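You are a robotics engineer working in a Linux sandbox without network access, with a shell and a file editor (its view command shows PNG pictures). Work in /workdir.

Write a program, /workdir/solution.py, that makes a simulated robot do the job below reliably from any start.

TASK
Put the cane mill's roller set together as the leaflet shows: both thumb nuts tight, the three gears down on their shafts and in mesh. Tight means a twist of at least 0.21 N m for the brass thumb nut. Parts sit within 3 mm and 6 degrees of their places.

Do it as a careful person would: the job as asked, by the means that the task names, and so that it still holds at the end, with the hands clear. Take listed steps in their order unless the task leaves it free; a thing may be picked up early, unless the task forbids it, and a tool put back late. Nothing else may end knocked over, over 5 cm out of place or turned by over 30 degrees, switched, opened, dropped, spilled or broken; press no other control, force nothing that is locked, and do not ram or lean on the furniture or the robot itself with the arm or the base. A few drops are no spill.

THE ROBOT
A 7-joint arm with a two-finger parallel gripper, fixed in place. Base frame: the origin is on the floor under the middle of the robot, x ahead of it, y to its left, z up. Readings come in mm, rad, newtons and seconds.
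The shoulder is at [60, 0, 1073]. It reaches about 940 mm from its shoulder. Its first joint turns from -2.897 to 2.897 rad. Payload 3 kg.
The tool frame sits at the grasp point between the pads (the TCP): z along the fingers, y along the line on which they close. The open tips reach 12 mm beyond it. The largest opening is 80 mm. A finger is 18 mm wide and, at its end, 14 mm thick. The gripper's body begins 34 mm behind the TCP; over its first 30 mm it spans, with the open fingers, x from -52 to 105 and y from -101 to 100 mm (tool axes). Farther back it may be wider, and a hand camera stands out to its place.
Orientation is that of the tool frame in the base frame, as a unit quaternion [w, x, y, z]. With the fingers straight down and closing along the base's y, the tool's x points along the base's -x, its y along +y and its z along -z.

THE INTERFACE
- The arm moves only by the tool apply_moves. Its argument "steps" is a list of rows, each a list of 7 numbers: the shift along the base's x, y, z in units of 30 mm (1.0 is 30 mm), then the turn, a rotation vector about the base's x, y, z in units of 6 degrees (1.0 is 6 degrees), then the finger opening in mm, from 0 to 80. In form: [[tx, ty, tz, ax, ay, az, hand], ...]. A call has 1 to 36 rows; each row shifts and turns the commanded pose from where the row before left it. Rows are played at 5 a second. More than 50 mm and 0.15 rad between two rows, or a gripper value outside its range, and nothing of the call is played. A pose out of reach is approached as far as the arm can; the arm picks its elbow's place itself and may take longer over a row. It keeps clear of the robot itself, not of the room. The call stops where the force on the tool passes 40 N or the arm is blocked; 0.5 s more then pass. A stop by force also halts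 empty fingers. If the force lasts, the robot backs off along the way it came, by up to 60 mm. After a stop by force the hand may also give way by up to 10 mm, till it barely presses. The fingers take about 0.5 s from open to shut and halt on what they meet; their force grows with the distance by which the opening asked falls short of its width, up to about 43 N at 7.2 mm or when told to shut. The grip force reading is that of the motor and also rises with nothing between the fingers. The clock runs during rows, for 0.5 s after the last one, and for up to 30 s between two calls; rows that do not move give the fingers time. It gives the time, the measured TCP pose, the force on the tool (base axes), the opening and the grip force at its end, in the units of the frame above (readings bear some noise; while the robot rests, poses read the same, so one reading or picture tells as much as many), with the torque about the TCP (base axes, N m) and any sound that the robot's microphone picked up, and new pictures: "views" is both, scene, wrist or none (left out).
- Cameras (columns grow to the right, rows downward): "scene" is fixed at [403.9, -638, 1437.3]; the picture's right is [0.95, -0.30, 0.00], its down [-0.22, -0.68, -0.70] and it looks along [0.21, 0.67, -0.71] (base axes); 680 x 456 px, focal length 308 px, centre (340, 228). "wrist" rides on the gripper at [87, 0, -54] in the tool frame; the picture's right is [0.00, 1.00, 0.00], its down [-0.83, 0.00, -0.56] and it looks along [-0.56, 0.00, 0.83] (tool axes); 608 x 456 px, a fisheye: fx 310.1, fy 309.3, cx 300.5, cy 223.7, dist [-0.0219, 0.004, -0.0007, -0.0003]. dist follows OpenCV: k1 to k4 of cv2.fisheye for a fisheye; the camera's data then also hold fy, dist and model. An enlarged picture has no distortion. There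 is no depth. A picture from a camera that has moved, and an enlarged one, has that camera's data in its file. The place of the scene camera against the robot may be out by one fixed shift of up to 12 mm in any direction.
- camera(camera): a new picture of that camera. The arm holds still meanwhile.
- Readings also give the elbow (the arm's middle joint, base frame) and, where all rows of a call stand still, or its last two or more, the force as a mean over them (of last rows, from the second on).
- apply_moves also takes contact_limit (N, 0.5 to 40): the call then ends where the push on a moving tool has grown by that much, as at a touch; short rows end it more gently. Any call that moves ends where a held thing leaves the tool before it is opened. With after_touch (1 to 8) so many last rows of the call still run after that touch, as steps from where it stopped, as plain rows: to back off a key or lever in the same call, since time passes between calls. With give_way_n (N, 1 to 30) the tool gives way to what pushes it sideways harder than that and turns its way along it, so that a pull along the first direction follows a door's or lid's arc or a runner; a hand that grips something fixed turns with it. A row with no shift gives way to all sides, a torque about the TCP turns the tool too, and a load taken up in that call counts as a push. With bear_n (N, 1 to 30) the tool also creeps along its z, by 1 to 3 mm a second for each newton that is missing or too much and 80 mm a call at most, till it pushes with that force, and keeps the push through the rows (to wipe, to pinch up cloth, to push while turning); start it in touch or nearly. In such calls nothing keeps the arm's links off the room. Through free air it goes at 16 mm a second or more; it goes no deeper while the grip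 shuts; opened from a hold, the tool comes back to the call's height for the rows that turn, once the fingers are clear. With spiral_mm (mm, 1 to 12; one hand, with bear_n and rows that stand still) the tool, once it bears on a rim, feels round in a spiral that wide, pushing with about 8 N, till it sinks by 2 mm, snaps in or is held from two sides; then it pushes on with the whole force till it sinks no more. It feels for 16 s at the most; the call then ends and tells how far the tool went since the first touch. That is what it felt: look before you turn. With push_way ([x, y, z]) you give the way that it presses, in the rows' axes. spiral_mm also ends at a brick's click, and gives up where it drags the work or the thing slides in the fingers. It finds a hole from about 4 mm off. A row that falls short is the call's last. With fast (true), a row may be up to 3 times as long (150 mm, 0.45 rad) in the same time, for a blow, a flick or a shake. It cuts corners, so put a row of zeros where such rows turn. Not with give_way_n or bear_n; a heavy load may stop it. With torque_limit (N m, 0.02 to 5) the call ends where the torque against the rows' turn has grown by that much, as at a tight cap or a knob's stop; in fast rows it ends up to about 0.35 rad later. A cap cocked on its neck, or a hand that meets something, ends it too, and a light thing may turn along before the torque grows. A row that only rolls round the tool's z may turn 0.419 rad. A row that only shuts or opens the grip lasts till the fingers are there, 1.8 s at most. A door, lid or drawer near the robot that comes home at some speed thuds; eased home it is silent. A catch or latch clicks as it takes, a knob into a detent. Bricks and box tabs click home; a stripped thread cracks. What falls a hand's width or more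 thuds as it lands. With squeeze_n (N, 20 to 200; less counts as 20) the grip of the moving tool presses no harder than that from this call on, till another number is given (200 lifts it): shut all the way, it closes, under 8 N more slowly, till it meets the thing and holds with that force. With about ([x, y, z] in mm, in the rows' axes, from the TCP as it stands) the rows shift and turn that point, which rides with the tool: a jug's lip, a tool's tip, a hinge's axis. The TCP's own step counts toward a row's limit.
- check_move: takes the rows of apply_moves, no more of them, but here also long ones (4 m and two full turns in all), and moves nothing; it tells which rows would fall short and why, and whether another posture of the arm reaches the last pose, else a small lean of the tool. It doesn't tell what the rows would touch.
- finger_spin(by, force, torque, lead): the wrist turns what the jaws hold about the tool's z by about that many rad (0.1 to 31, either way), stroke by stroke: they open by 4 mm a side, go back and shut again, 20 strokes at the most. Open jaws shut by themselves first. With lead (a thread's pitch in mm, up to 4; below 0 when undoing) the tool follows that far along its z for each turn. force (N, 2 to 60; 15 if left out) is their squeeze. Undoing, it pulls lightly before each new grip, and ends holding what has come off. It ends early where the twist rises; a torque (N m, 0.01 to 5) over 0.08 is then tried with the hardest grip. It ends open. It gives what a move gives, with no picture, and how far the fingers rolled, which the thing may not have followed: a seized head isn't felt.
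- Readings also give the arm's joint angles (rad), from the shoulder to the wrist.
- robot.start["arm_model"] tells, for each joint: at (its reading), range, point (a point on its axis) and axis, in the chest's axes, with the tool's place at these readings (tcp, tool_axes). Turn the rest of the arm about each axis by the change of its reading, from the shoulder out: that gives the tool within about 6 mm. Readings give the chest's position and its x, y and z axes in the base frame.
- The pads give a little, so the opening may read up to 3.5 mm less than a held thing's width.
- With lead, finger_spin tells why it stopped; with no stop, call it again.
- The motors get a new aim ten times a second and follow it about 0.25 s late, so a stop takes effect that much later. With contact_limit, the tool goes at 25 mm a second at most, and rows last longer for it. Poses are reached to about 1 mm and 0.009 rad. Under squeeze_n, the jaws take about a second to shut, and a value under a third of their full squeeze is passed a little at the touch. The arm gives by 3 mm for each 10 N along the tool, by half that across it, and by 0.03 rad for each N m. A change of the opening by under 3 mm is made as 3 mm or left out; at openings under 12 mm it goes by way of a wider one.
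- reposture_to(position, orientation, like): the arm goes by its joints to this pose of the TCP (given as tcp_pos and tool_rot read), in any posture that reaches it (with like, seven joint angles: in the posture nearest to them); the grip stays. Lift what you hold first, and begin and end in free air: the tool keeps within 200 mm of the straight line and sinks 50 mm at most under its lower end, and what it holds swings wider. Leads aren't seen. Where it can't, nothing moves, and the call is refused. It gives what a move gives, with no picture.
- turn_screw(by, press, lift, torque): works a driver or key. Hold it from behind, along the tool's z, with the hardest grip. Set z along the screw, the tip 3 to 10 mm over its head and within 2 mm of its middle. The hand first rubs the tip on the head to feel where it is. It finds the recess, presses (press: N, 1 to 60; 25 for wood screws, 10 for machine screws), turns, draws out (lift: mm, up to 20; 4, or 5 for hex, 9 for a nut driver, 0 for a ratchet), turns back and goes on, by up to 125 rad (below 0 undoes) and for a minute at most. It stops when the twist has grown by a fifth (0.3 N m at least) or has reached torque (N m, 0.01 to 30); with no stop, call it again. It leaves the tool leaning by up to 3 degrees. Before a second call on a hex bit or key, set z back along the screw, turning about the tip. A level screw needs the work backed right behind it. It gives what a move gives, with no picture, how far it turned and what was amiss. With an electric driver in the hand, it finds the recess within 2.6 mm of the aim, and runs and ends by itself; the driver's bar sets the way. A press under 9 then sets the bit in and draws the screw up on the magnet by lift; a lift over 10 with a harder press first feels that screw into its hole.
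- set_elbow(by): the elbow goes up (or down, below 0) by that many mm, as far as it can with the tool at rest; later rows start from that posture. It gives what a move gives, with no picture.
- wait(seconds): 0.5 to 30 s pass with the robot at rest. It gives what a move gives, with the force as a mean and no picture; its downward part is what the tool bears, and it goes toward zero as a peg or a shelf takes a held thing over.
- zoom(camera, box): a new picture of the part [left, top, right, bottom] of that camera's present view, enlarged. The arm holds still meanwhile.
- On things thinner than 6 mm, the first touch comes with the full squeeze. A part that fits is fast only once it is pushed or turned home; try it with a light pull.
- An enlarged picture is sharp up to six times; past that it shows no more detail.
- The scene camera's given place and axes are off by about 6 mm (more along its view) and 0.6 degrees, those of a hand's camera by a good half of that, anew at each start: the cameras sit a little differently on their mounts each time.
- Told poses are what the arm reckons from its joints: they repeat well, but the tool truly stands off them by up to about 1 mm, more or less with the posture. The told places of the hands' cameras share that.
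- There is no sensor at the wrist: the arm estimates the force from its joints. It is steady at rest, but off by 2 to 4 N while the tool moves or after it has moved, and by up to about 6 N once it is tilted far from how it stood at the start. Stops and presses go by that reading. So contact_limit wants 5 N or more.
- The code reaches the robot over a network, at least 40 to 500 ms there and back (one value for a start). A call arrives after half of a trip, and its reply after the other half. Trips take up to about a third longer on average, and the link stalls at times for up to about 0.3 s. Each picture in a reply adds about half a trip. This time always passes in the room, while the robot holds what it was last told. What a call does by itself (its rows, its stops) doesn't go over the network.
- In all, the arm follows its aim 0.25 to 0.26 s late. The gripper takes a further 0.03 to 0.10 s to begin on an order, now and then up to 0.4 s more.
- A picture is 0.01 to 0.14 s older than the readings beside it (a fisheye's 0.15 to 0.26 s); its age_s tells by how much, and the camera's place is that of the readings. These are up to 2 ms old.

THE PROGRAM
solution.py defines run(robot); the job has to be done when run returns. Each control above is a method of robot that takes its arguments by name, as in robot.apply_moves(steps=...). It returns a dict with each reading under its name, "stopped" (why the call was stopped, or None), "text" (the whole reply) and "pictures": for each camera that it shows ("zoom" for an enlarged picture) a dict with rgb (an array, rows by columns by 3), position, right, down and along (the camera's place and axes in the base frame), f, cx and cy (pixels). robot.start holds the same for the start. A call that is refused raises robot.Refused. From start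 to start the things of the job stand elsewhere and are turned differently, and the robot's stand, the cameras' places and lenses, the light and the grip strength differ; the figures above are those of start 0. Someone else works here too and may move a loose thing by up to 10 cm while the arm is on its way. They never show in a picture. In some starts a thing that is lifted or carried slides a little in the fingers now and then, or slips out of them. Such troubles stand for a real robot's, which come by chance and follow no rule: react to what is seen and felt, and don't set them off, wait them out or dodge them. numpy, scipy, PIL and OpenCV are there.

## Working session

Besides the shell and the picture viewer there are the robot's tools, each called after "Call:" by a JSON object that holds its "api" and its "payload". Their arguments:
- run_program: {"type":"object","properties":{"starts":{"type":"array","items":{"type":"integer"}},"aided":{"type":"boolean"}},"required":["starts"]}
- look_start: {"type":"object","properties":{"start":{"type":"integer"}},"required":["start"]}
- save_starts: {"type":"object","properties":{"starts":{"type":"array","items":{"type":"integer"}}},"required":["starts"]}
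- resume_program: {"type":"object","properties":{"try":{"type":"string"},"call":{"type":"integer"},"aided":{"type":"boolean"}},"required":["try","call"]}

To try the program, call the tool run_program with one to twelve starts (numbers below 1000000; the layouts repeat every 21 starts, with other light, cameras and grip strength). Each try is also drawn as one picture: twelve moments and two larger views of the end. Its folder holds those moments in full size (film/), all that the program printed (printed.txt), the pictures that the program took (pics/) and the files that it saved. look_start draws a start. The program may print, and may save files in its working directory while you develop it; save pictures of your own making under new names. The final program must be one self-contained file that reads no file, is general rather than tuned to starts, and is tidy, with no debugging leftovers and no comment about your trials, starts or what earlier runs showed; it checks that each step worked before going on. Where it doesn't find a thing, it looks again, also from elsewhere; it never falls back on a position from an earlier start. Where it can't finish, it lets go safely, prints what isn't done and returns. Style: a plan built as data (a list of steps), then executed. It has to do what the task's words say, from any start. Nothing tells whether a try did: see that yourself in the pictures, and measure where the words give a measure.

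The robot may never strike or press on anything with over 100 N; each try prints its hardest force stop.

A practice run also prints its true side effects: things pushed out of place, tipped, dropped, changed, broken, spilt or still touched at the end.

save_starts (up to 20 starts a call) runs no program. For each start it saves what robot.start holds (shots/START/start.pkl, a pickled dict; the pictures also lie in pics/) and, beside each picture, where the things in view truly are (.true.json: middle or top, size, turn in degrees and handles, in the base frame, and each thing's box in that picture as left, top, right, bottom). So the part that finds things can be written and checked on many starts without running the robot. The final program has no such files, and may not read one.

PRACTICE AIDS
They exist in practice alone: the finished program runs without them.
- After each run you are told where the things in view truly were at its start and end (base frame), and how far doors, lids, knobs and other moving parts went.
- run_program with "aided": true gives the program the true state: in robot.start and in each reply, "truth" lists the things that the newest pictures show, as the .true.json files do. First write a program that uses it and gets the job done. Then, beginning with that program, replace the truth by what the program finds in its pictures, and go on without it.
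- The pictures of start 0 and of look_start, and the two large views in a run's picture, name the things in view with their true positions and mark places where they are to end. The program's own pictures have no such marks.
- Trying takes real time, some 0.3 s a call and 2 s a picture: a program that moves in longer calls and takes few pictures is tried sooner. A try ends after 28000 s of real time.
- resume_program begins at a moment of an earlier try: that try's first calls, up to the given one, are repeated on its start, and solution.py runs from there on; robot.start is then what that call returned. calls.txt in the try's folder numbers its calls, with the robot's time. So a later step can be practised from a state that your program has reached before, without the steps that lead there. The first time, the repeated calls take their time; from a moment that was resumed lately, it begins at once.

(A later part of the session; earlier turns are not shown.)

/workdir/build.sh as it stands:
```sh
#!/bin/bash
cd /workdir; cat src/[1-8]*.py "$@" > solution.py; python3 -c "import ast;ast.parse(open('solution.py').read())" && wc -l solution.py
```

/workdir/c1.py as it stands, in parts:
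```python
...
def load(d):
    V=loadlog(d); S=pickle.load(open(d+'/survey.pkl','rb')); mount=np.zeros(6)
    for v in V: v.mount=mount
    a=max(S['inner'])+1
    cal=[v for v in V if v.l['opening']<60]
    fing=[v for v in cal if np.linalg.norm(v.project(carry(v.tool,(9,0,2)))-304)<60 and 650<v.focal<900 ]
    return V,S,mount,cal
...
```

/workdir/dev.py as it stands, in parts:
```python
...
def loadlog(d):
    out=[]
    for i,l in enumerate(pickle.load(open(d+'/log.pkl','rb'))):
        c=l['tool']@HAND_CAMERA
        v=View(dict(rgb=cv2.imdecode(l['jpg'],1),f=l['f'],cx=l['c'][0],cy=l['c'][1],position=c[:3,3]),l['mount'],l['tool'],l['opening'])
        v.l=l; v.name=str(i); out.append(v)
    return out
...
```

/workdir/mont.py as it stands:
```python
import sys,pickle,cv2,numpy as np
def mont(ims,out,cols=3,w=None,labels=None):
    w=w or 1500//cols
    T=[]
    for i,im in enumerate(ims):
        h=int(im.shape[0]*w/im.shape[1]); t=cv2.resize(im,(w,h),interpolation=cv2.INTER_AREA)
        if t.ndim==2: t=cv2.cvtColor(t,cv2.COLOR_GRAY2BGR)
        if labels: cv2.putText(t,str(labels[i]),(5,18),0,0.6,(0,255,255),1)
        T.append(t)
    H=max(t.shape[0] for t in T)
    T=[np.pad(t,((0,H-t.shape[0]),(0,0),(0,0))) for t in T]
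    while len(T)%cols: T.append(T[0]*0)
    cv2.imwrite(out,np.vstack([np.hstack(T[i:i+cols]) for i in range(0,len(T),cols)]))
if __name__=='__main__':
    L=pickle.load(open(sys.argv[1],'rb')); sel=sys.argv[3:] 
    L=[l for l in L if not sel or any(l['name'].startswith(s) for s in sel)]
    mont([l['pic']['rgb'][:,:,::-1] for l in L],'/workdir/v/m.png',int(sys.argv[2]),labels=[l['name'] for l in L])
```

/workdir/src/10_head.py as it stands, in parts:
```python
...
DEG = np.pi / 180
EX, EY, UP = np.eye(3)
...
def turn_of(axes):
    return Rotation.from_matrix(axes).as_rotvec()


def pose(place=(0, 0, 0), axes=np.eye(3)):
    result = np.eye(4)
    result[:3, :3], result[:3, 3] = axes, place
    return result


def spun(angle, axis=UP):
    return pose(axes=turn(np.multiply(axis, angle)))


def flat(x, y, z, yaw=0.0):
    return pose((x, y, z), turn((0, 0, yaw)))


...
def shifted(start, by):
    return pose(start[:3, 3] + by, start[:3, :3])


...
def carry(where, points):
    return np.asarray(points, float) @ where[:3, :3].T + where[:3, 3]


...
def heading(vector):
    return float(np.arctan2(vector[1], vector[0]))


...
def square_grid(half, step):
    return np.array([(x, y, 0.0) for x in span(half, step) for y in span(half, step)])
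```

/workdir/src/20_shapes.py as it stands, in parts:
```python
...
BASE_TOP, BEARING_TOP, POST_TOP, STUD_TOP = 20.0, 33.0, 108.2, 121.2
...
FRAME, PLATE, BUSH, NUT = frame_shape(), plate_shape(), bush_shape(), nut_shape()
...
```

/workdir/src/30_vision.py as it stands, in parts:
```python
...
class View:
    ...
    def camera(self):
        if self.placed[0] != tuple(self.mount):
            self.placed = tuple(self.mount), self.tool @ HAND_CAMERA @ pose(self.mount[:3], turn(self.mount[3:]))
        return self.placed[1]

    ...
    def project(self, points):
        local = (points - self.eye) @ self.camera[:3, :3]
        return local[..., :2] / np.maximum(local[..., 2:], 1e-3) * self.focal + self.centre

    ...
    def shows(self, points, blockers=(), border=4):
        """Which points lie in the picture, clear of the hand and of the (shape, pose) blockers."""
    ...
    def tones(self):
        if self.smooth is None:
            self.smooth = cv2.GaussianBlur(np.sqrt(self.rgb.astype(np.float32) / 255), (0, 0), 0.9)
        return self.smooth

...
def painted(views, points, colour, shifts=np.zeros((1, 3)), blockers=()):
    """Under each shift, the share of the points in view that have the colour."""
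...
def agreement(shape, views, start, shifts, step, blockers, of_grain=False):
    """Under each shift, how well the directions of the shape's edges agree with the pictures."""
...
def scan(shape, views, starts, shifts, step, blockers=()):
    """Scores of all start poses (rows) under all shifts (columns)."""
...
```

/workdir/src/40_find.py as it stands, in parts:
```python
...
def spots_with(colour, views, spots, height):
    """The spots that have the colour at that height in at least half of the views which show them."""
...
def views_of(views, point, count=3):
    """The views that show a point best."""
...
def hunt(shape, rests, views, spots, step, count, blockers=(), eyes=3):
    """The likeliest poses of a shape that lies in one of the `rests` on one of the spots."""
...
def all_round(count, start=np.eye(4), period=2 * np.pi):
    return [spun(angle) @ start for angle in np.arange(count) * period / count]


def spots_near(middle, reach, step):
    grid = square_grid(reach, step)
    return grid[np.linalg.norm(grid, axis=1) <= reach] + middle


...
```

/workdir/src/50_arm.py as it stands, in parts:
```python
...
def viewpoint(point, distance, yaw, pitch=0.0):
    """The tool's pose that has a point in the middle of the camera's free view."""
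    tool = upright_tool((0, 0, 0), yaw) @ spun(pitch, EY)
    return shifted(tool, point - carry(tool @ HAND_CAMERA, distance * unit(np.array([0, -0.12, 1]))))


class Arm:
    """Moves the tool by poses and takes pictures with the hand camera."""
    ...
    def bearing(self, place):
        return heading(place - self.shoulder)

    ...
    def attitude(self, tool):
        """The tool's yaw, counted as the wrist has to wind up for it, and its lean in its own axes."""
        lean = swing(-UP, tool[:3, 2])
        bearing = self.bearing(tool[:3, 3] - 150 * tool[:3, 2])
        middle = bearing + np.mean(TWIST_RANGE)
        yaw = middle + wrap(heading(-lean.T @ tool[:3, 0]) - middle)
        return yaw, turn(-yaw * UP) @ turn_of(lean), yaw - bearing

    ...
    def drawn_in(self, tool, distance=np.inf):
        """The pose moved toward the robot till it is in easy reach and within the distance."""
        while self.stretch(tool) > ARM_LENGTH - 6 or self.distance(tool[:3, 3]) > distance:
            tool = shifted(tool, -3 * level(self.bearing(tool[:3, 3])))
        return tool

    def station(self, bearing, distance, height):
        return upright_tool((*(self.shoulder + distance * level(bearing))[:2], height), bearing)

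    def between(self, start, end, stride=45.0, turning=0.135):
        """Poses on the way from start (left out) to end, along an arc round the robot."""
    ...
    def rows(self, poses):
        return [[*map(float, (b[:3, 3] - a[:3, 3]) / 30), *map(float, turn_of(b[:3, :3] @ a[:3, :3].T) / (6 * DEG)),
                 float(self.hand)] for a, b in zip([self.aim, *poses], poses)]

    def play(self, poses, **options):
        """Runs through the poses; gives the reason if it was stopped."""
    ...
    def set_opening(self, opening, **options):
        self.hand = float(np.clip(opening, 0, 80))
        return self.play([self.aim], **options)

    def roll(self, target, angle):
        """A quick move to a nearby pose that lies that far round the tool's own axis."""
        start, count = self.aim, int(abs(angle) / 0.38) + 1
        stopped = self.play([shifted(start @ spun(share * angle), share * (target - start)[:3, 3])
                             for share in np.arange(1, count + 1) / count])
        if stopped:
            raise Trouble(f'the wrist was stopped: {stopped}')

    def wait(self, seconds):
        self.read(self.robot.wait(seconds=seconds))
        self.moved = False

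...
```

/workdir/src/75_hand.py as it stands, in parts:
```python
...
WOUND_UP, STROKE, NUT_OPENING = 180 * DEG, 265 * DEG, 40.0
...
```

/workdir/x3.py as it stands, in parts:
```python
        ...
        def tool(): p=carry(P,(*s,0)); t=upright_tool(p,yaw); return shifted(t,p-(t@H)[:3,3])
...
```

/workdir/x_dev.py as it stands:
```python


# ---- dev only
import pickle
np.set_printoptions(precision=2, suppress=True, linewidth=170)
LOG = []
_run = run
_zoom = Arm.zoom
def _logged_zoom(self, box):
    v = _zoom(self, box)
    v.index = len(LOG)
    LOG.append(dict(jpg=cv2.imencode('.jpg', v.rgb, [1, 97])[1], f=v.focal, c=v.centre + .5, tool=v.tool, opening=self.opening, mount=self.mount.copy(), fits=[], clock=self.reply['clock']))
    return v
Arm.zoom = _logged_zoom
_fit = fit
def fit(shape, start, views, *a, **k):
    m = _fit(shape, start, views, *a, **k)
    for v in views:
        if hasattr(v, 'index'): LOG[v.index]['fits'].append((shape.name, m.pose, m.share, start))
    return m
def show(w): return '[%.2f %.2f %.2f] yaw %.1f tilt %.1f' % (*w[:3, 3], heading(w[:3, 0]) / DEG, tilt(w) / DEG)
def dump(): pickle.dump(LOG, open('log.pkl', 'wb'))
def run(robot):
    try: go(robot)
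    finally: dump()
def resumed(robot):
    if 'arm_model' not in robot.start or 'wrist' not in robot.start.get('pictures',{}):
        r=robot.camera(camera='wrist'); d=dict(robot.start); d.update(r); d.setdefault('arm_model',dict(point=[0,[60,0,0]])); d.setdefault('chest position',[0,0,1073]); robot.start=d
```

View /workdir/v/m.png

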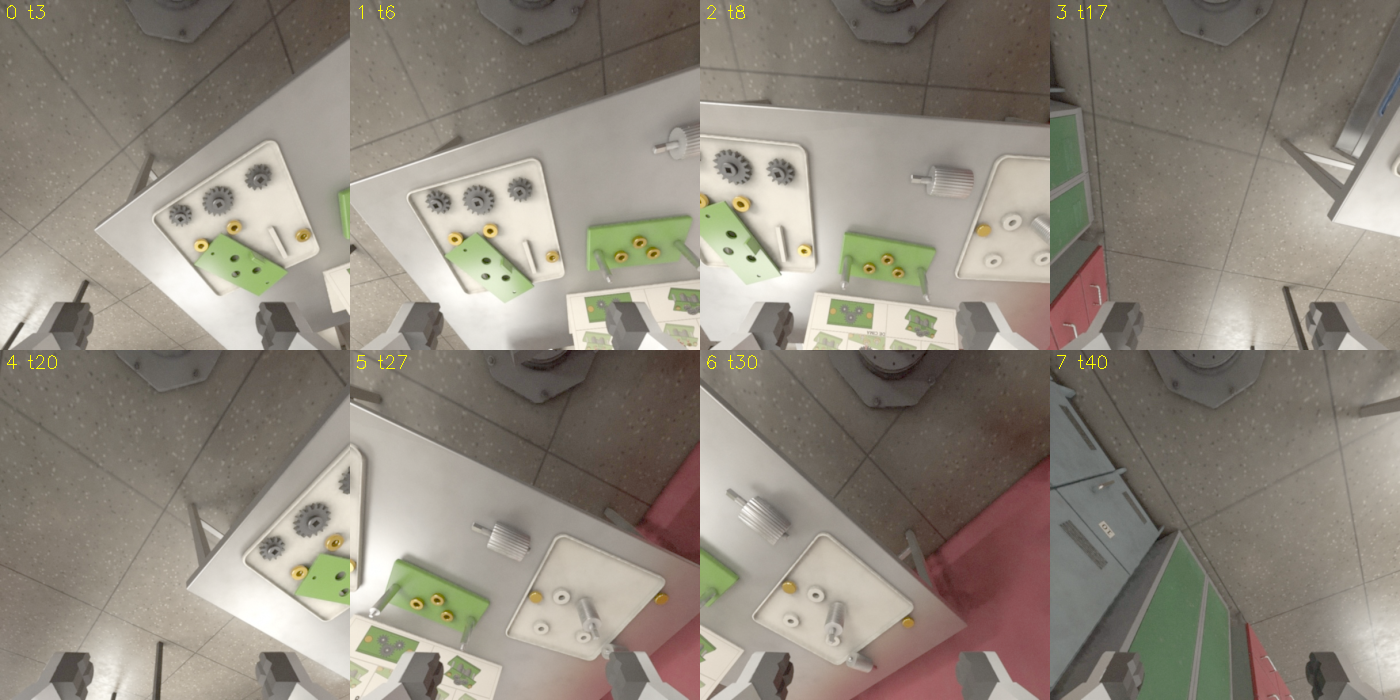

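```bash
cd /workdir && export OMP_NUM_THREADS=1 OPENBLAS_NUM_THREADS=1; cat > d2.py <<'E'
from dev import *
import json
from PIL import Image
for d in sorted(glob.glob('shots/*'),key=lambda s:int(s.split('/')[1])):
    st=pickle.load(open(d+'/start.pkl','rb')); rgb=st['pictures']['wrist']['rgb']
    t=np.log(cv2.GaussianBlur(np.sqrt(rgb.astype(np.float32)/255),(0,0),1.3)+.02).reshape(-1,3)
    c=np.c_[t[:,1]-t[:,0],t[:,1]-t[:,2]]; br=(t[:,1]>np.percentile(t[:,1],70))&(t.max(1)<0)
    w=np.median(c[br],0); g=c[(c[:,0]-w[0]>.04)&(c[:,1]-w[1]>.12)]
    print(d,'white',w,'all',np.median(c,0),'green n%d'%len(g),np.percentile(g,[20,50,80],axis=0).T.ravel() if len(g) else '')
V=loadlog('runs/023_start24')
for i in (1,2,5,12):
    v=V[i]; t=np.log(cv2.GaussianBlur(v.tones(),(0,0),1)+.02); c=np.dstack([t[...,1]-t[...,0],t[...,1]-t[...,2]])
    P=carry(flat(494,527,740,127*DEG),FRAME.patches[0][1]); u=v.project(P[v.shows(P)]).astype(int)
    br=(t[...,1]>np.percentile(t[...,1],70)); print(i,np.median(c[u[:,1],u[:,0]],0),np.median(c[br],0))
E
python3 d2.py; cat > x7.py <<'E'
def go(robot):
    resumed(robot); arm=Arm(robot); print(robot.start['text'][:700]); print(np.array(robot.start['joint angles']),robot.start['elbow'],arm.tool[:3,3])
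    t=arm.station(128*DEG,420,1113); print(robot.check_move(steps=arm.rows(arm.between(arm.aim,t)))['text'][:900])
E
./build.sh x_dev.py x7.py; grep -n "" runs/023_start24/calls.txt | sed -n '70,82p' | tr '\n' ';'
```

```text
shots/0 white [-0.02  0.02] all [-0.07  0.03] green n6887 [0.07 0.1  0.14 0.17 0.25 0.32]
shots/1 white [-0.04  0.04] all [-0.05  0.04] green n8329 [0.07 0.11 0.14 0.23 0.29 0.36]
shots/2 white [-0.02  0.04] all [-0.03  0.06] green n8295 [0.06 0.1  0.14 0.2  0.28 0.38]
shots/3 white [-0.03  0.05] all [-0.04  0.07] green n17370 [0.07 0.11 0.14 0.22 0.32 0.44]
shots/4 white [-0.02  0.04] all [-0.04  0.03] green n11964 [0.08 0.12 0.16 0.2  0.3  0.39]
shots/5 white [-0.03  0.04] all [-0.06  0.05] green n8283 [0.07 0.14 0.17 0.23 0.38 0.47]
shots/6 white [-0.03  0.03] all [-0.04  0.03] green n11939 [0.13 0.17 0.19 0.22 0.38 0.47]
shots/7 white [-0.03  0.04] all [-0.04  0.04] green n27442 [0.1  0.14 0.16 0.28 0.38 0.44]
shots/8 white [-0.02  0.05] all [-0.02  0.06] green n21980 [0.11 0.17 0.19 0.25 0.41 0.47]
shots/9 white [-0.    0.01] all [-0.01  0.01] green n10221 [0.1  0.14 0.17 0.16 0.23 0.31]
shots/10 white [-0.    0.01] all [-0.01  0.01] green n21857 [0.12 0.19 0.21 0.24 0.38 0.44]
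shots/11 white [ 0.02 -0.02] all [ 0.01 -0.02] green n12888 [0.15 0.18 0.2  0.19 0.26 0.32]
shots/12 white [0.01 0.  ] all [-0.    0.01] green n27049 [0.12 0.17 0.18 0.15 0.31 0.35]
shots/13 white [-0.  0.] all [-0.01  0.01] green n17908 [0.12 0.16 0.18 0.19 0.3  0.36]
shots/14 white [-0.03  0.03] all [-0.04  0.04] green n6405 [0.07 0.11 0.14 0.19 0.27 0.35]
shots/15 white [-0.03  0.03] all [-0.05  0.04] green n15687 [0.09 0.14 0.19 0.2  0.28 0.35]
shots/16 white [-0.03  0.05] all [-0.04  0.05] green n19593 [0.08 0.14 0.16 0.23 0.38 0.43]
shots/17 white [-0.01 -0.  ] all [-0.03  0.  ] green n8078 [0.11 0.15 0.17 0.2  0.29 0.35]
shots/18 white [-0.03  0.04] all [-0.05  0.05] green n13312 [0.14 0.18 0.25 0.24 0.28 0.42]
shots/19 white [-0.01  0.03] all [-0.02  0.04] green n8305 [0.08 0.14 0.16 0.19 0.31 0.37]
1 [0.11 0.32] [-0.03  0.06]
2 [0.11 0.35] [-0.03  0.06]
5 [0.13 0.38] [-0.03  0.06]
12 [0.15 0.42] [-0.03  0.06]
1833 solution.py
70:70 173.6 s wait;71:71 173.9 s zoom;72:72 174.4 s zoom;73:73 176.8 s apply_moves;74:74 177.8 s apply_moves;75:75 178.9 s apply_moves;76:76 180.7 s wait;77:77 183.3 s apply_moves;78:78 184.5 s apply_moves;79:79 186.7 s apply_moves;80:80 188.0 s wait;81:81 188.3 s zoom;82:82 190.0 s apply_moves;
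```

Call:
{"api": "resume_program", "payload": {"try": "023_start24", "call": 33}}

```text
start 24: the program ran to its end; ended at 59 s after 2 calls; force stops 0; side effects: none; picture: runs/024_start24/film.png
truly, at the start (base frame, mm): cane mill frame middle [494.0, 527.0, 800.0], turned 127.0 degrees; large mill roller middle [282.0, 440.0, 767.0], turned 43.0 degrees; brass bush middle [615.0, 375.0, 751.0], turned -166.0 degrees; large gear middle [563.0, 164.0, 755.0], turned -47.0 degrees; small mill roller middle [120.0, 864.0, 766.0], turned -142.0 degrees; brass bush middle [616.0, 213.0, 751.0], turned 43.0 degrees; small gear middle [503.0, 228.0, 755.0], turned -30.0 degrees; small mill roller middle [171.0, 668.0, 803.0], turned 60.0 degrees; brass bush middle [674.0, 151.0, 751.0], turned 43.0 degrees; small gear middle [607.0, 93.0, 755.0], turned -132.0 degrees; bearing plate middle [723.0, 265.0, 771.0], turned -114.0 degrees; brass thumb nut middle [272.0, 602.0, 753.0], turned -110.0 degrees; brass thumb nut middle [-4.0, 720.0, 749.0], turned 170.0 degrees; gear tray middle [637.0, 234.0, 748.0], turned -47.0 degrees
truly, at the end (base frame, mm): cane mill frame middle [494.0, 527.0, 800.0], turned 127.0 degrees; large mill roller middle [282.0, 440.0, 767.0], turned 43.0 degrees; brass bush middle [615.0, 375.0, 751.0], turned -166.0 degrees; large gear middle [563.0, 164.0, 755.0], turned -47.0 degrees; small mill roller middle [120.0, 864.0, 766.0], turned -142.0 degrees; brass bush middle [616.0, 213.0, 751.0], turned 43.0 degrees; small gear middle [503.0, 228.0, 755.0], turned -30.0 degrees; small mill roller middle [171.0, 668.0, 803.0], turned 60.0 degrees; brass bush middle [674.0, 151.0, 751.0], turned 43.0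 degrees; small gear middle [607.0, 93.0, 755.0], turned -132.0 degrees; bearing plate middle [723.0, 265.0, 771.0], turned -114.0 degrees; brass thumb nut middle [272.0, 602.0, 753.0], turned -110.0 degrees; brass thumb nut middle [-4.0, 720.0, 749.0], turned 170.0 degrees
taken
[ 2.67 -0.49 -0.53  2.39 -0.26  1.2   0.22] [157.0, -3.0, 1385.1] [-138.4  370.6 1113.3]
would fall short: row 1, 2 (row 1: the arm would meet the robot's body; short by 36.0 mm and 0.087 rad; another posture of the arm reaches the last pose)
```

```bash
cd /workdir && export OMP_NUM_THREADS=1 OPENBLAS_NUM_THREADS=1; cat > d3.py <<'E'
from dev import *
V=loadlog('runs/023_start24'); print(V[-1].mount)
sh=np.array([60,0,1073.]); spots=spots_near(sh-330*UP,1000,5)
for vs in ([V[0],V[1],V[2]],[V[2],V[5],V[6]]):
    g=spots_with('green',vs,spots,BASE_TOP); print(len(g), (np.linalg.norm(g[:,:2]-(494,527),axis=1)<20).sum())
    T=flat(494,527,743,127*DEG); S=square_grid(20,5)
    for v in [[v] for v in vs]+[vs]:
        a=agreement(FRAME,v,T,S,5,()); k=a.argmax(); print(a.max().round(2),S[k],[painted(v,carry(T,p),c,S).max().round(2) for c,p in FRAME.patches],scan(FRAME,v,[T],S,5).max().round(2))
    print([(show(a),b) for a,b in hunt(FRAME,all_round(72),vs,g,5,3)])
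E
python3 d3.py; cat > x7.py <<'E'
def go(robot):
    resumed(robot); arm=Arm(robot); print(np.array(robot.start['joint angles']),robot.start['elbow'],arm.tool[:3,3],arm.attitude(arm.tool))
    m=np.array([497,526,785.]); b=arm.bearing(m)
    t=arm.drawn_in(viewpoint(m,270,b-85*DEG)); print(t[:3,3]); print(robot.check_move(steps=arm.rows(arm.between(arm.aim,t)))['text'][:900])
    print([ (j) for j in robot.start['arm_model'].get('range',[])])
E
./build.sh x_dev.py x7.py
```

```text
[0. 0. 0. 0. 0. 0.]
2462 30
0.0 [-20. -20.   0.] [np.float64(0.0), np.float64(0.0)] -1.0
0.47 [  0. -10.   0.] [np.float64(1.0), np.float64(1.0)] 0.43
0.42 [  0. -10.   0.] [np.float64(1.0), np.float64(1.0)] 0.4
0.44 [  0. -10.   0.] [np.float64(1.0), np.float64(1.0)] 0.41
[]
2283 30
0.42 [  0. -10.   0.] [np.float64(1.0), np.float64(1.0)] 0.4
0.47 [-5. -5.  0.] [np.float64(0.96), np.float64(1.0)] 0.43
0.0 [-20. -20.   0.] [np.float64(1.0), np.float64(0.0)] -0.5
0.41 [-5. -5.  0.] [np.float64(0.98), np.float64(1.0)] 0.38
[]
1835 solution.py
```

Call:
{"api": "resume_program", "payload": {"try": "023_start24", "call": 74}}

```text
start 24: the program ran to its end; ended at 178 s after 2 calls; force stops 0; side effects: none; picture: runs/025_start24/film.png
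truly, at the start (base frame, mm): cane mill frame middle [494.0, 527.0, 800.0], turned 127.0 degrees; large mill roller middle [282.0, 440.0, 767.0], turned 43.0 degrees; brass bush middle [615.0, 375.0, 751.0], turned -166.0 degrees; large gear middle [563.0, 164.0, 755.0], turned -47.0 degrees; small mill roller middle [120.0, 864.0, 766.0], turned -142.0 degrees; brass bush middle [616.0, 213.0, 751.0], turned 43.0 degrees; small gear middle [503.0, 228.0, 755.0], turned -30.0 degrees; small mill roller middle [171.0, 668.0, 803.0], turned 60.0 degrees; brass bush middle [674.0, 151.0, 751.0], turned 43.0 degrees; small gear middle [607.0, 93.0, 755.0], turned -132.0 degrees; bearing plate middle [723.0, 265.0, 771.0], turned -114.0 degrees; brass thumb nut middle [272.0, 602.0, 753.0], turned -110.0 degrees; brass thumb nut middle [-4.0, 720.0, 749.0], turned 170.0 degrees; gear tray middle [637.0, 234.0, 748.0], turned -47.0 degrees
truly, at the end (base frame, mm): cane mill frame middle [494.0, 527.0, 800.0], turned 127.0 degrees; large mill roller middle [282.0, 440.0, 767.0], turned 43.0 degrees; brass bush middle [615.0, 375.0, 751.0], turned -166.0 degrees; large gear middle [563.0, 164.0, 755.0], turned -47.0 degrees; small mill roller middle [120.0, 864.0, 766.0], turned -142.0 degrees; brass bush middle [616.0, 213.0, 751.0], turned 43.0 degrees; small gear middle [503.0, 228.0, 755.0], turned -30.0 degrees; small mill roller middle [171.0, 668.0, 803.0], turned 60.0 degrees; brass bush middle [674.0, 151.0, 751.0], turned 43.0 degrees; small gear middle [607.0, 93.0, 755.0], turned -132.0 degrees; bearing plate middle [723.0, 265.0, 771.0], turned -114.0 degrees; brass thumb nut middle [272.0, 602.0, 753.0], turned -110.0 degrees; brass thumb nut middle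 [-4.0, 720.0, 749.0], turned 170.0 degrees; leaflet middle [666.0, 714.0, 873.0], turned -52.0 degrees; gear tray middle [637.0, 234.0, 748.0], turned -47.0 degrees; roller tray middle [188.0, 682.0, 748.0], turned -45.0 degrees
[ 2.86 -1.15 -1.56  1.92 -1.31  1.41  1.44] [359.0, -1.0, 1204.1] [445.6 482.  983.8] (np.float64(0.1867663840304068), array([ 0.01, -0.15,  0.  ]), np.float64(-0.7306214522966619))
[466.47 547.15 970.76]
would fall short: row 1, 2, 3, 4, 5, 6 (row 1: joint 1 at its end (1 is at the shoulder); short by 12.0 mm and 0.14 rad; another posture of the arm reaches the last pose)
[[-2.86234, 2.86234], [-1.72788, 1.72788], [-2.86234, 2.86234], [0.10472, 3.03687], [-2.86234, 2.86234], [-0.57596, 3.12414], [-3.64774, 2.07694]]
```

```bash
cd /workdir && export OMP_NUM_THREADS=1 OPENBLAS_NUM_THREADS=1; cat > d3.py <<'E'
from dev import *
V=loadlog('runs/023_start24')
sh=np.array([60,0,1073.]); spots=spots_near(sh-330*UP,1000,5); step=5
vs=[V[0],V[1],V[2]]
g=spots_with('green',vs,spots,BASE_TOP)
_, tiles = np.unique(np.floor(g[:, :2] / (24 * step)), axis=0, return_inverse=True)
for tile in np.unique(tiles):
    inside = np.flatnonzero(tiles.ravel() == tile); middle=g[inside].mean(0); seen=views_of(vs,middle,3)
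    if seen:
        t=scan(FRAME,seen,[shifted(r,middle) for r in all_round(72)],g[inside]-middle,5); print(middle,len(inside),[v.name for v in seen],np.isnan(t).sum(),np.nanmax(t))
E
python3 d3.py
```

```text
[463.1 458.1 743. ] 50 ['2', '1'] 0 -0.41725260542811826
[435.62 543.34 743.  ] 349 ['2', '1'] 0 -0.0085525092544875
[456.96 621.33 743.  ] 79 ['2', '1'] 0 -0.6310563148615187
[527.26 444.34 743.  ] 286 ['2', '1'] 0 -0.36683076979996576
[525.76 522.39 743.  ] 276 ['2', '1'] 0 -0.017314840159713296
[516.9  653.21 743.  ] 42 ['2', '1'] 0 -0.4947196055495951
[559.63 770.13 743.  ] 187 ['2', '1'] 0 -0.6639093861389611
[568.33 840.   743.  ] 3 ['2'] 0 -0.7416455910736962
[679.46 197.29 743.  ] 251 ['0', '1'] 0 -0.37877196240193733
[692.04 286.36 743.  ] 206 ['1', '0', '2'] 0 -0.5296903772707848
[690.91 384.09 743.  ] 11 ['1', '2', '0'] 0 -0.8129316231302205
[677.55 567.87 743.  ] 155 ['2', '1'] 0 -0.5918005130080857
[675.23 637.67 743.  ] 174 ['2'] 0 -0.5643384225017496
[600. 785. 743.] 3 ['2', '1'] 0 -0.7072468795650794
[731.76 200.53 743.  ] 94 ['0', '1'] 0 -0.47068311065565316
[746.44 313.8  743.  ] 163 ['1', '0', '2'] 0 -0.5702880030101705
[731.33 363.67 743.  ] 15 ['1', '2', '0'] 0 -0.80051693801969
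[742.71 582.97 743.  ] 59 ['2', '1'] 0 -0.6233521935960118
[734.24 618.14 743.  ] 59 ['2'] 0 -0.6175443863289921
```

```bash
cd /workdir && awk '$2>512 && $2<534' runs/023_start22/calls.txt | tr '\n' ';'; cat > x8.py <<'E'
def go(robot):
    resumed(robot); arm=Arm(robot); arm.hand=40
    def nut():
        r=robot.camera(camera='wrist'); t=[t for t in r['truth'] if 'nut' in t['name'] and t['centre'][2]>850]
        return [{k:v for k,v in x.items() if k not in('box','name','size','handles')} for x in t]
    def ms(n,s=.5):
        out=[]
        for _ in range(n): arm.wait(s); out.append(arm.reply['moment'][2])
        return np.array(out)
    print(nut()); print('rest',ms(10)); print('rest2s',ms(4,2.0)); print(arm.reply['text'][:500])
    arm.roll(arm.aim@spun(-1.5),-1.5); print('after back roll',ms(6))
    arm.roll(arm.aim@spun(.3),.3); print('after fwd roll',ms(6))
    arm.set_opening(0,squeeze_n=200); print('gripped',ms(4))
    for step,n in ((1,3),(1,3),(3,3),(8,3)):
        arm.play([arm.aim@spun(k*step*DEG) for k in range(1,n+1)]); print('turned',step*n,'M',arm.reply['moment'][2],ms(8),'miss',turn_of(arm.aim[:3,:3]@arm.tool[:3,:3].T)[2]/DEG)
    print(nut())
    out=[]
    for k in range(10):
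        arm.play([arm.aim@spun(2*DEG)]); out.append(arm.reply['moment'][2])
    print('single rows',np.array(out)); print(nut())
    for lim in (.2,.3,.4,.5,.6):
        res=[]
        for k in range(3):
            arm.set_opening(40); arm.roll(arm.aim@spun(-10*DEG),-10*DEG); arm.set_opening(0)
            s=arm.play([arm.aim@spun(k*3*DEG) for k in range(1,5)],torque_limit=lim); res.append((s or '')[:16])
        print(lim,res)
    arm.set_opening(40); print(nut())
E
./build.sh x_dev.py x8.py
```

```text
246 512.3 s apply_moves;247 515.8 s apply_moves;248 517.1 s apply_moves;249 518.6 s apply_moves;250 520.0 s apply_moves;251 522.5 s apply_moves;252 523.8 s apply_moves;253 525.1 s apply_moves;254 527.6 s apply_moves;255 529.1 s apply_moves;256 532.1 s apply_moves;257 533.6 s wait;1857 solution.py
```

Call:
{"api": "resume_program", "payload": {"try": "023_start22", "call": 248, "aided": true}}

```text
start 22: the program ran to its end; ended at 697 s after 145 calls; force stops 0; side effects: none; picture: runs/026_start22/film.png
truly, at the start (base frame, mm): cane mill frame middle [664.0, -57.0, 800.0], turned -27.0 degrees; large mill roller middle [701.0, 64.0, 767.0], turned -159.0 degrees; brass bush middle [636.0, -266.0, 751.0], turned 2.0 degrees; large gear middle [567.0, -354.0, 755.0], turned -88.0 degrees; small mill roller middle [699.0, 389.0, 803.0], turned 89.0 degrees; brass bush middle [639.0, -351.0, 751.0], turned 2.0 degrees; small gear middle [564.0, -266.0, 755.0], turned -71.0 degrees; small mill roller middle [717.0, 150.0, 803.0], turned -173.0 degrees; brass bush middle [642.0, -436.0, 751.0], turned 2.0 degrees; small gear middle [570.0, -442.0, 755.0], turned -54.0 degrees; bearing plate middle [747.0, -442.0, 770.0], turned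 -141.0 degrees; brass thumb nut middle [589.0, 360.0, 753.0], turned -174.0 degrees; brass thumb nut middle [696.0, 263.0, 753.0], turned -131.0 degrees
truly, at the end (base frame, mm): cane mill frame middle [664.0, -57.0, 800.0], turned -27.0 degrees; large mill roller middle [673.0, -41.0, 822.0], turned 24.0 degrees; brass bush middle [636.0, -266.0, 751.0], turned 2.0 degrees; large gear middle [567.0, -354.0, 755.0], turned -88.0 degrees; small mill roller middle [689.0, -89.0, 822.0], turned 34.0 degrees; brass bush middle [639.0, -351.0, 751.0], turned 2.0 degrees; small gear middle [564.0, -266.0, 755.0], turned -71.0 degrees; small mill roller middle [624.0, -57.0, 822.0], turned 161.0 degrees; brass bush middle [642.0, -436.0, 751.0], turned 2.0 degrees; small gear middle [570.0, -442.0, 755.0], turned -54.0 degrees; bearing plate middle [663.0, -60.0, 863.0], turned -27.0 degrees; brass thumb nut middle [745.0, -99.0, 863.0], turned 76.0 degrees; brass thumb nut middle [696.0, 263.0, 753.0], turned -131.0 degrees; leaflet middle [958.0, -23.0, 873.0], turned -86.0 degrees; gear tray middle [669.0, -351.0, 748.0], turned -88.0 degrees; roller tray middle [667.0, 260.0, 748.0], turned -87.0 degrees
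[{'centre': [744.0, -99.0, 863.0], 'yaw': -49.0, 'tilt': 0, 'foot_top_z': [854.0, 871.0]}]
rest [0.05 0.05 0.05 0.05 0.05 0.05 0.05 0.05 0.05 0.06]
rest2s [0.05 0.05 0.05 0.05]
clock: 541.5
tcp_pos: [744.5, -99.3, 869.4]
tool_rot: [-0.001, 0.727, 0.687, 0.002]
contact_force: [-0.8, -0.3, 0.9]
mean force: [-0.89, -0.47, 0.66]
moment: [-0.07, 0.07, 0.05]
opening: 39.8
finger_force: 0.0
joint angles: [-0.693, 0.808, 0.674, 1.597, -0.585, 0.946, 1.808]
elbow: [303.1, -134.9, 1244.0]
chest position: [-0.0, 0.1, 1073.3]
chest axes: [[1.0, 0.0, 0.0], [0.0, 1.0, 0.0], [0.0, 0.0, 1.0]]
after back roll [0.08 0.08 0.09 0.09 0.09 0.08]
after fwd roll [0.03 0.03 0.04 0.04 0.03 0.04]
gripped [0.01 0.02 0.01 0.01]
turned 3 M 0.17 [0.17 0.18 0.18 0.18 0.17 0.17 0.17 0.17] miss -0.19109694430643515
turned 3 M -0.11 [-0.12 -0.11 -0.11 -0.12 -0.11 -0.11 -0.11 -0.12] miss -0.10599872237213902
turned 9 M -0.09 [-0.09 -0.1  -0.09 -0.09 -0.08 -0.09 -0.09 -0.09] miss -0.22390976797588882
turned 24 M 0.02 [0.   0.01 0.   0.01 0.01 0.   0.01 0.01] miss -0.045509395520375244
[{'centre': [744.0, -99.0, 863.0], 'yaw': -88.0, 'tilt': 0, 'foot_top_z': [854.0, 872.0]}]
single rows [ 0.01  0.01 -0.04  0.03  0.19 -0.08  0.07  0.06  0.09 -0.03]
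[{'centre': [744.0, -99.0, 863.0], 'yaw': -108.0, 'tilt': 0, 'foot_top_z': [854.0, 871.0]}]
0.2 ['', '', '']
0.3 ['', '', '']
0.4 ['', '', '']
0.5 ['', '', '']
0.6 ['', '', '']
[{'centre': [745.0, -99.0, 863.0], 'yaw': 76.0, 'tilt': 0, 'foot_top_z': [854.0, 871.0]}]
```

```bash
cd /workdir; awk '$2>415 && $2<470' runs/023_start22/calls.txt | tr '\n' ';'; cat > x8.py <<'E'
def go(robot):
    resumed(robot); arm=Arm(robot); arm.hand=40
    std=set(robot.start); seen=set()
    rd=Arm.read
    def read(self,r):
        extra=[l for l in r['text'].split('\n') if l.split(':')[0] not in ('clock','tcp_pos','tool_rot','contact_force','mean force','moment','opening','finger_force','joint angles','elbow','chest position','chest axes','taken') and l.strip()]
        if extra: print('   EXTRA',extra,[k for k in r if k not in std])
        return rd(self,r)
    Arm.read=read
    def nut():
        r=robot.camera(camera='wrist'); t=[t for t in r['truth'] if 'nut' in t['name'] and t['centre'][2]>850][0]
        return t['centre'],t['yaw'],t['foot_top_z']
    print(nut(),arm.tool[:3,3],arm.attitude(arm.tool)[2]/DEG,arm.opening)
    for k in range(4):
        a=arm.attitude(arm.aim)[2]-WOUND_UP
        c,_,ft=nut()
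        arm.roll(pose((744.4,-98.8,ft[0]+15.5),(arm.aim@spun(a))[:3,:3]),a)
        arm.set_opening(0,squeeze_n=200)
        for j in range(13):
            arm.play([shifted(arm.aim@spun(k*10*DEG),-.035*k*UP) for k in (1,2)])
            print(k,j,'M%.2f'%arm.reply['moment'][2],'F',arm.force,'tool yaw %.0f'%(heading(arm.tool[:3,0])/DEG),nut()[1:])
        arm.set_opening(40)
E
./build.sh x_dev.py x8.py
```

```text
203 416.4 s wait;204 416.9 s zoom;205 419.7 s apply_moves;206 421.0 s apply_moves;207 422.2 s apply_moves;208 425.7 s apply_moves;209 427.5 s apply_moves;210 428.9 s apply_moves;211 431.4 s apply_moves;212 433.3 s apply_moves;213 436.9 s apply_moves;214 438.3 s apply_moves;215 441.8 s apply_moves;216 443.6 s apply_moves;217 447.1 s apply_moves;218 448.5 s apply_moves;219 452.0 s apply_moves;220 453.2 s apply_moves;221 456.7 s apply_moves;222 458.1 s apply_moves;223 461.6 s apply_moves;224 463.4 s apply_moves;225 467.0 s apply_moves;226 468.4 s apply_moves;1852 solution.py
```

Call:
{"api": "resume_program", "payload": {"try": "023_start22", "call": 220, "aided": true}}

```text
start 22: the program ran to its end; ended at 559 s after 122 calls; force stops 0; side effects: none; picture: runs/027_start22/film.png
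truly, at the start (base frame, mm): cane mill frame middle [664.0, -57.0, 800.0], turned -27.0 degrees; large mill roller middle [701.0, 64.0, 767.0], turned -159.0 degrees; brass bush middle [636.0, -266.0, 751.0], turned 2.0 degrees; large gear middle [567.0, -354.0, 755.0], turned -88.0 degrees; small mill roller middle [699.0, 389.0, 803.0], turned 89.0 degrees; brass bush middle [639.0, -351.0, 751.0], turned 2.0 degrees; small gear middle [564.0, -266.0, 755.0], turned -71.0 degrees; small mill roller middle [717.0, 150.0, 803.0], turned -173.0 degrees; brass bush middle [642.0, -436.0, 751.0], turned 2.0 degrees; small gear middle [570.0, -442.0, 755.0], turned -54.0 degrees; bearing plate middle [747.0, -442.0, 770.0], turned -141.0 degrees; brass thumb nut middle [589.0, 360.0, 753.0], turned -174.0 degrees; brass thumb nut middle [696.0, 263.0, 753.0], turned -131.0 degrees
truly, at the end (base frame, mm): cane mill frame middle [664.0, -57.0, 800.0], turned -27.0 degrees; large mill roller middle [673.0, -41.0, 822.0], turned 24.0 degrees; brass bush middle [636.0, -266.0, 751.0], turned 2.0 degrees; large gear middle [567.0, -354.0, 755.0], turned -88.0 degrees; small mill roller middle [689.0, -89.0, 822.0], turned 34.0 degrees; brass bush middle [639.0, -351.0, 751.0], turned 2.0 degrees; small gear middle [564.0, -266.0, 755.0], turned -71.0 degrees; small mill roller middle [624.0, -57.0, 822.0], turned 161.0 degrees; brass bush middle [642.0, -436.0, 751.0], turned 2.0 degrees; small gear middle [570.0, -442.0, 755.0], turned -54.0 degrees; bearing plate middle [663.0, -60.0, 863.0], turned -27.0 degrees; brass thumb nut middle [744.0, -99.0, 863.0], turned -125.0 degrees; brass thumb nut middle [696.0, 263.0, 753.0], turned -131.0 degrees; leaflet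 middle [958.0, -23.0, 873.0], turned -86.0 degrees; gear tray middle [669.0, -351.0, 748.0], turned -88.0 degrees; roller tray middle [667.0, 260.0, 748.0], turned -87.0 degrees
 -4.887]"] []
2 10 M-0.06 F [-1.  0.  2.] tool yaw 132 (175.0, [854.0, 872.0])
   EXTRA ["joints allow a turn about the tool's z of: [1.396, -5.236]"] []
2 11 M0.08 F [-2.9  0.4  0.1] tool yaw 112 (155.0, [854.0, 872.0])
   EXTRA ["joints allow a turn about the tool's z of: [1.047, -5.585]"] []
2 12 M-0.03 F [-3.2 -1.9  0.8] tool yaw 91 (135.0, [854.0, 872.0])
   EXTRA ["joints allow a turn about the tool's z of: [1.047, -5.585]"] []
   EXTRA ["joints allow a turn about the tool's z of: [5.585, -1.047]"] []
   EXTRA ["joints allow a turn about the tool's z of: [5.585, -1.047]"] []
   EXTRA ["joints allow a turn about the tool's z of: [5.236, -1.396]"] []
3 0 M0.02 F [-0.5  1.  -0.3] tool yaw -28 (115.0, [854.0, 872.0])
   EXTRA ["joints allow a turn about the tool's z of: [4.887, -1.745]"] []
3 1 M-0.03 F [-1.1  0.7  1.3] tool yaw -49 (95.0, [854.0, 872.0])
   EXTRA ["joints allow a turn about the tool's z of: [4.538, -2.094]"] []
3 2 M0.04 F [-3.  -1.   1.2] tool yaw -69 (75.0, [854.0, 872.0])
   EXTRA ["joints allow a turn about the tool's z of: [4.189, -2.443]"] []
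3 3 M0.00 F [-3.2 -2.9  1.1] tool yaw -89 (55.0, [854.0, 872.0])
   EXTRA ["joints allow a turn about the tool's z of: [3.84, -2.793]"] []
3 4 M0.06 F [-1.8  0.7  0.8] tool yaw -109 (35.0, [854.0, 872.0])
   EXTRA ["joints allow a turn about the tool's z of: [3.491, -3.142]"] []
3 5 M0.10 F [-3.2 -2.6  0.6] tool yaw -129 (15.0, [854.0, 872.0])
   EXTRA ["joints allow a turn about the tool's z of: [3.142, -3.491]"] []
3 6 M0.14 F [-4.2 -0.8  1.3] tool yaw -149 (-5.0, [854.0, 872.0])
   EXTRA ["joints allow a turn about the tool's z of: [2.793, -3.84]"] []
3 7 M-0.01 F [-3.7  2.5  0. ] tool yaw -169 (-25.0, [854.0, 872.0])
   EXTRA ["joints allow a turn about the tool's z of: [2.443, -4.189]"] []
3 8 M0.14 F [-1.7  1.7  0.8] tool yaw 172 (-45.0, [854.0, 872.0])
   EXTRA ["joints allow a turn about the tool's z of: [2.094, -4.538]"] []
3 9 M-0.15 F [-1.7  0.8  2.3] tool yaw 151 (-65.0, [854.0, 872.0])
   EXTRA ["joints allow a turn about the tool's z of: [1.745, -4.887]"] []
3 10 M-0.01 F [-0.9  0.   1.5] tool yaw 131 (-85.0, [854.0, 872.0])
   EXTRA ["joints allow a turn about the tool's z of: [1.396, -5.236]"] []
3 11 M0.03 F [-3.9  0.8  0.9] tool yaw 112 (-105.0, [854.0, 872.0])
   EXTRA ["joints allow a turn about the tool's z of: [1.047, -5.585]"] []
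3 12 M0.00 F [-0.7  0.9  1.6] tool yaw 91 (-125.0, [854.0, 872.0])
   EXTRA ["joints allow a turn about the tool's z of: [1.047, -5.585]"] []
```

```bash
cd /workdir; grep -v "joints allow a turn about the tool's z of: \[[-0-9., ]*\]\"\] \[\]" runs/027_start22/printed.txt | cut -c1-220 | head -50
```

```text
([744.0, -99.0, 863.0], -167.0, [854.0, 871.0]) [744.4 -98.2 869.6] -85.07346300665559 39.6
0 0 M0.02 F [-0.5 -0.3  0.4] tool yaw -28 (174.0, [854.0, 872.0])
0 1 M-0.01 F [-0.9  0.2  1.5] tool yaw -49 (154.0, [854.0, 872.0])
0 2 M0.13 F [-3.4 -3.   1.6] tool yaw -68 (134.0, [854.0, 872.0])
0 3 M0.01 F [-1.9 -0.6 -0.4] tool yaw -88 (114.0, [854.0, 872.0])
0 4 M-0.06 F [-1.3 -0.1  1.1] tool yaw -108 (94.0, [854.0, 872.0])
0 5 M0.08 F [-2.4 -0.4  0.7] tool yaw -128 (74.0, [854.0, 872.0])
0 6 M0.10 F [-1.7  1.1 -0.3] tool yaw -148 (54.0, [854.0, 872.0])
0 7 M0.07 F [-3.  -0.4  0.3] tool yaw -168 (34.0, [854.0, 872.0])
0 8 M0.01 F [-2.5 -2.2  1.4] tool yaw 172 (13.0, [854.0, 872.0])
0 9 M0.11 F [-0.9  1.1  0.2] tool yaw 152 (-7.0, [854.0, 872.0])
0 10 M-0.04 F [-0.8 -0.2  1.1] tool yaw 132 (-27.0, [854.0, 872.0])
0 11 M-0.03 F [-3.6 -0.6  0.3] tool yaw 112 (-47.0, [854.0, 872.0])
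0 12 M0.11 F [-1.1  0.   1.2] tool yaw 92 (-67.0, [854.0, 872.0])
1 0 M-0.12 F [-1.  -0.2  0.1] tool yaw -29 (-87.0, [854.0, 872.0])
1 1 M0.08 F [-2.1 -0.8  0.6] tool yaw -49 (-107.0, [854.0, 872.0])
1 2 M0.00 F [-1.6 -0.9  0.9] tool yaw -68 (-126.0, [854.0, 872.0])
1 3 M0.06 F [-3.1 -4.1  1.2] tool yaw -88 (-147.0, [854.0, 872.0])
1 4 M0.09 F [-2.7 -2.5  0.3] tool yaw -108 (-167.0, [854.0, 872.0])
1 5 M0.10 F [-4.  -2.1  1. ] tool yaw -129 (173.0, [854.0, 872.0])
1 6 M0.04 F [-6.  -2.1  1.5] tool yaw -149 (153.0, [854.0, 872.0])
1 7 M0.05 F [-6.  -1.9  1.6] tool yaw -169 (133.0, [854.0, 872.0])
1 8 M0.01 F [-6.5 -2.2  1.4] tool yaw 172 (114.0, [854.0, 872.0])
1 9 M0.09 F [-4.7 -0.1  1.4] tool yaw 152 (94.0, [854.0, 872.0])
1 10 M-0.02 F [-4.1 -0.7  1.1] tool yaw 131 (73.0, [854.0, 872.0])
1 11 M-0.05 F [-5.8  0.2  0.3] tool yaw 111 (53.0, [854.0, 872.0])
1 12 M-0.04 F [-5.   1.2 -0.2] tool yaw 91 (33.0, [854.0, 872.0])
2 0 M0.13 F [-1.5  0.8 -0.3] tool yaw -28 (14.0, [854.0, 872.0])
2 1 M-0.03 F [-1.4 -0.4  1.8] tool yaw -49 (-6.0, [854.0, 872.0])
2 2 M-0.08 F [-0.7 -0.4  0.7] tool yaw -68 (-26.0, [854.0, 872.0])
2 3 M-0.11 F [-1.8 -0.1 -0.8] tool yaw -89 (-46.0, [854.0, 872.0])
2 4 M0.04 F [-2.5 -0.1  0.6] tool yaw -109 (-66.0, [854.0, 872.0])
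2 5 M-0.21 F [-1.8  0.1  0.9] tool yaw -128 (-85.0, [854.0, 872.0])
2 6 M0.02 F [-1.1  0.5  0.7] tool yaw -149 (-105.0, [854.0, 872.0])
2 7 M0.15 F [-0.3 -0.2  0.2] tool yaw -169 (-125.0, [854.0, 872.0])
2 8 M-0.15 F [-2.  -0.1  1.9] tool yaw 171 (-145.0, [854.0, 872.0])
2 9 M-0.04 F [-2.7 -0.9  1.9] tool yaw 152 (-165.0, [854.0, 872.0])
2 10 M-0.06 F [-1.  0.  2.] tool yaw 132 (175.0, [854.0, 872.0])
2 11 M0.08 F [-2.9  0.4  0.1] tool yaw 112 (155.0, [854.0, 872.0])
2 12 M-0.03 F [-3.2 -1.9  0.8] tool yaw 91 (135.0, [854.0, 872.0])
3 0 M0.02 F [-0.5  1.  -0.3] tool yaw -28 (115.0, [854.0, 872.0])
3 1 M-0.03 F [-1.1  0.7  1.3] tool yaw -49 (95.0, [854.0, 872.0])
3 2 M0.04 F [-3.  -1.   1.2] tool yaw -69 (75.0, [854.0, 872.0])
3 3 M0.00 F [-3.2 -2.9  1.1] tool yaw -89 (55.0, [854.0, 872.0])
3 4 M0.06 F [-1.8  0.7  0.8] tool yaw -109 (35.0, [854.0, 872.0])
3 5 M0.10 F [-3.2 -2.6  0.6] tool yaw -129 (15.0, [854.0, 872.0])
3 6 M0.14 F [-4.2 -0.8  1.3] tool yaw -149 (-5.0, [854.0, 872.0])
3 7 M-0.01 F [-3.7  2.5  0. ] tool yaw -169 (-25.0, [854.0, 872.0])
3 8 M0.14 F [-1.7  1.7  0.8] tool yaw 172 (-45.0, [854.0, 872.0])
3 9 M-0.15 F [-1.7  0.8  2.3] tool yaw 151 (-65.0, [854.0, 872.0])
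```

```bash
cd /workdir && cat > x8.py <<'E'
def go(robot):
    resumed(robot); arm=Arm(robot); arm.hand=0; out=open('trace.txt','w')
    def say(*a): print(*a,file=out,flush=True)
    std=set(robot.start)
    rd=Arm.read
    def read(self,r):
        extra=[l for l in r['text'].split('\n') if l.split(':')[0] not in ('clock','tcp_pos','tool_rot','contact_force','mean force','moment','opening','finger_force','joint angles','elbow','chest position','chest axes','taken') and l.strip() and 'joints allow' not in l]
        if extra: say('   EXTRA',extra,[k for k in r if k not in std])
        return rd(self,r)
    Arm.read=read
    def nut():
        r=robot.camera(camera='wrist'); t=[t for t in r['truth'] if 'nut' in t['name'] and t['centre'][2]>850][0]
        return t['centre'],t['yaw'],t['tilt'],t['foot_top_z']
    def st(): return 'M%.2f F%s tool %s yaw %.0f op%.1f'%(arm.reply['moment'][2],arm.force,arm.tool[:3,3],heading(arm.tool[:3,0])/DEG,arm.opening)
    say(nut(),st())
    arm.go(shifted(arm.aim,-UP)); say(nut(),st())
    for k in range(5):
        if k:
            a=arm.attitude(arm.aim)[2]-WOUND_UP
            c,_,_,ft=nut()
            arm.roll(pose((744.4,-98.8,ft[0]+16),(arm.aim@spun(a))[:3,:3]),a)
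            arm.set_opening(0,squeeze_n=200); say('regrip',nut(),st())
        for j in range(13):
            arm.play([shifted(arm.aim@spun(i*10*DEG),-.035*i*UP) for i in (1,2)])
            say(k,j,nut(),st())
        arm.set_opening(40); say('open',nut(),st())
E
./build.sh x_dev.py x8.py
```

```text
1856 solution.py
```

Call:
{"api": "resume_program", "payload": {"try": "023_start22", "call": 205, "aided": true}}

```text
start 22: the program ran to its end; ended at 553 s after 160 calls; force stops 1, the hardest at 40 N; side effects: none; picture: runs/028_start22/film.png
truly, at the start (base frame, mm): cane mill frame middle [664.0, -57.0, 800.0], turned -27.0 degrees; large mill roller middle [701.0, 64.0, 767.0], turned -159.0 degrees; brass bush middle [636.0, -266.0, 751.0], turned 2.0 degrees; large gear middle [567.0, -354.0, 755.0], turned -88.0 degrees; small mill roller middle [699.0, 389.0, 803.0], turned 89.0 degrees; brass bush middle [639.0, -351.0, 751.0], turned 2.0 degrees; small gear middle [564.0, -266.0, 755.0], turned -71.0 degrees; small mill roller middle [717.0, 150.0, 803.0], turned -173.0 degrees; brass bush middle [642.0, -436.0, 751.0], turned 2.0 degrees; small gear middle [570.0, -442.0, 755.0], turned -54.0 degrees; bearing plate middle [747.0, -442.0, 770.0], turned -141.0 degrees; brass thumb nut middle [589.0, 360.0, 753.0], turned -174.0 degrees; brass thumb nut middle [696.0, 263.0, 753.0], turned -131.0 degrees
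truly, at the end (base frame, mm): cane mill frame middle [664.0, -57.0, 800.0], turned -27.0 degrees; large mill roller middle [673.0, -41.0, 822.0], turned 23.0 degrees; brass bush middle [636.0, -266.0, 751.0], turned 2.0 degrees; large gear middle [567.0, -354.0, 755.0], turned -88.0 degrees; small mill roller middle [689.0, -89.0, 822.0], turned 33.0 degrees; brass bush middle [639.0, -351.0, 751.0], turned 2.0 degrees; small gear middle [564.0, -266.0, 755.0], turned -71.0 degrees; small mill roller middle [624.0, -57.0, 822.0], turned 161.0 degrees; brass bush middle [642.0, -436.0, 751.0], turned 2.0 degrees; small gear middle [570.0, -442.0, 755.0], turned -54.0 degrees; bearing plate middle [662.0, -59.0, 863.0], turned -27.0 degrees; brass thumb nut middle [744.0, -99.0, 863.0], turned 96.0 degrees; brass thumb nut middle [696.0, 263.0, 753.0], turned -131.0 degrees; leaflet middle [958.0, -23.0, 873.0], turned -86.0 degrees; gear tray middle [669.0, -351.0, 748.0], turned -88.0 degrees; roller tray middle [667.0, 260.0, 748.0], turned -87.0 degrees
```

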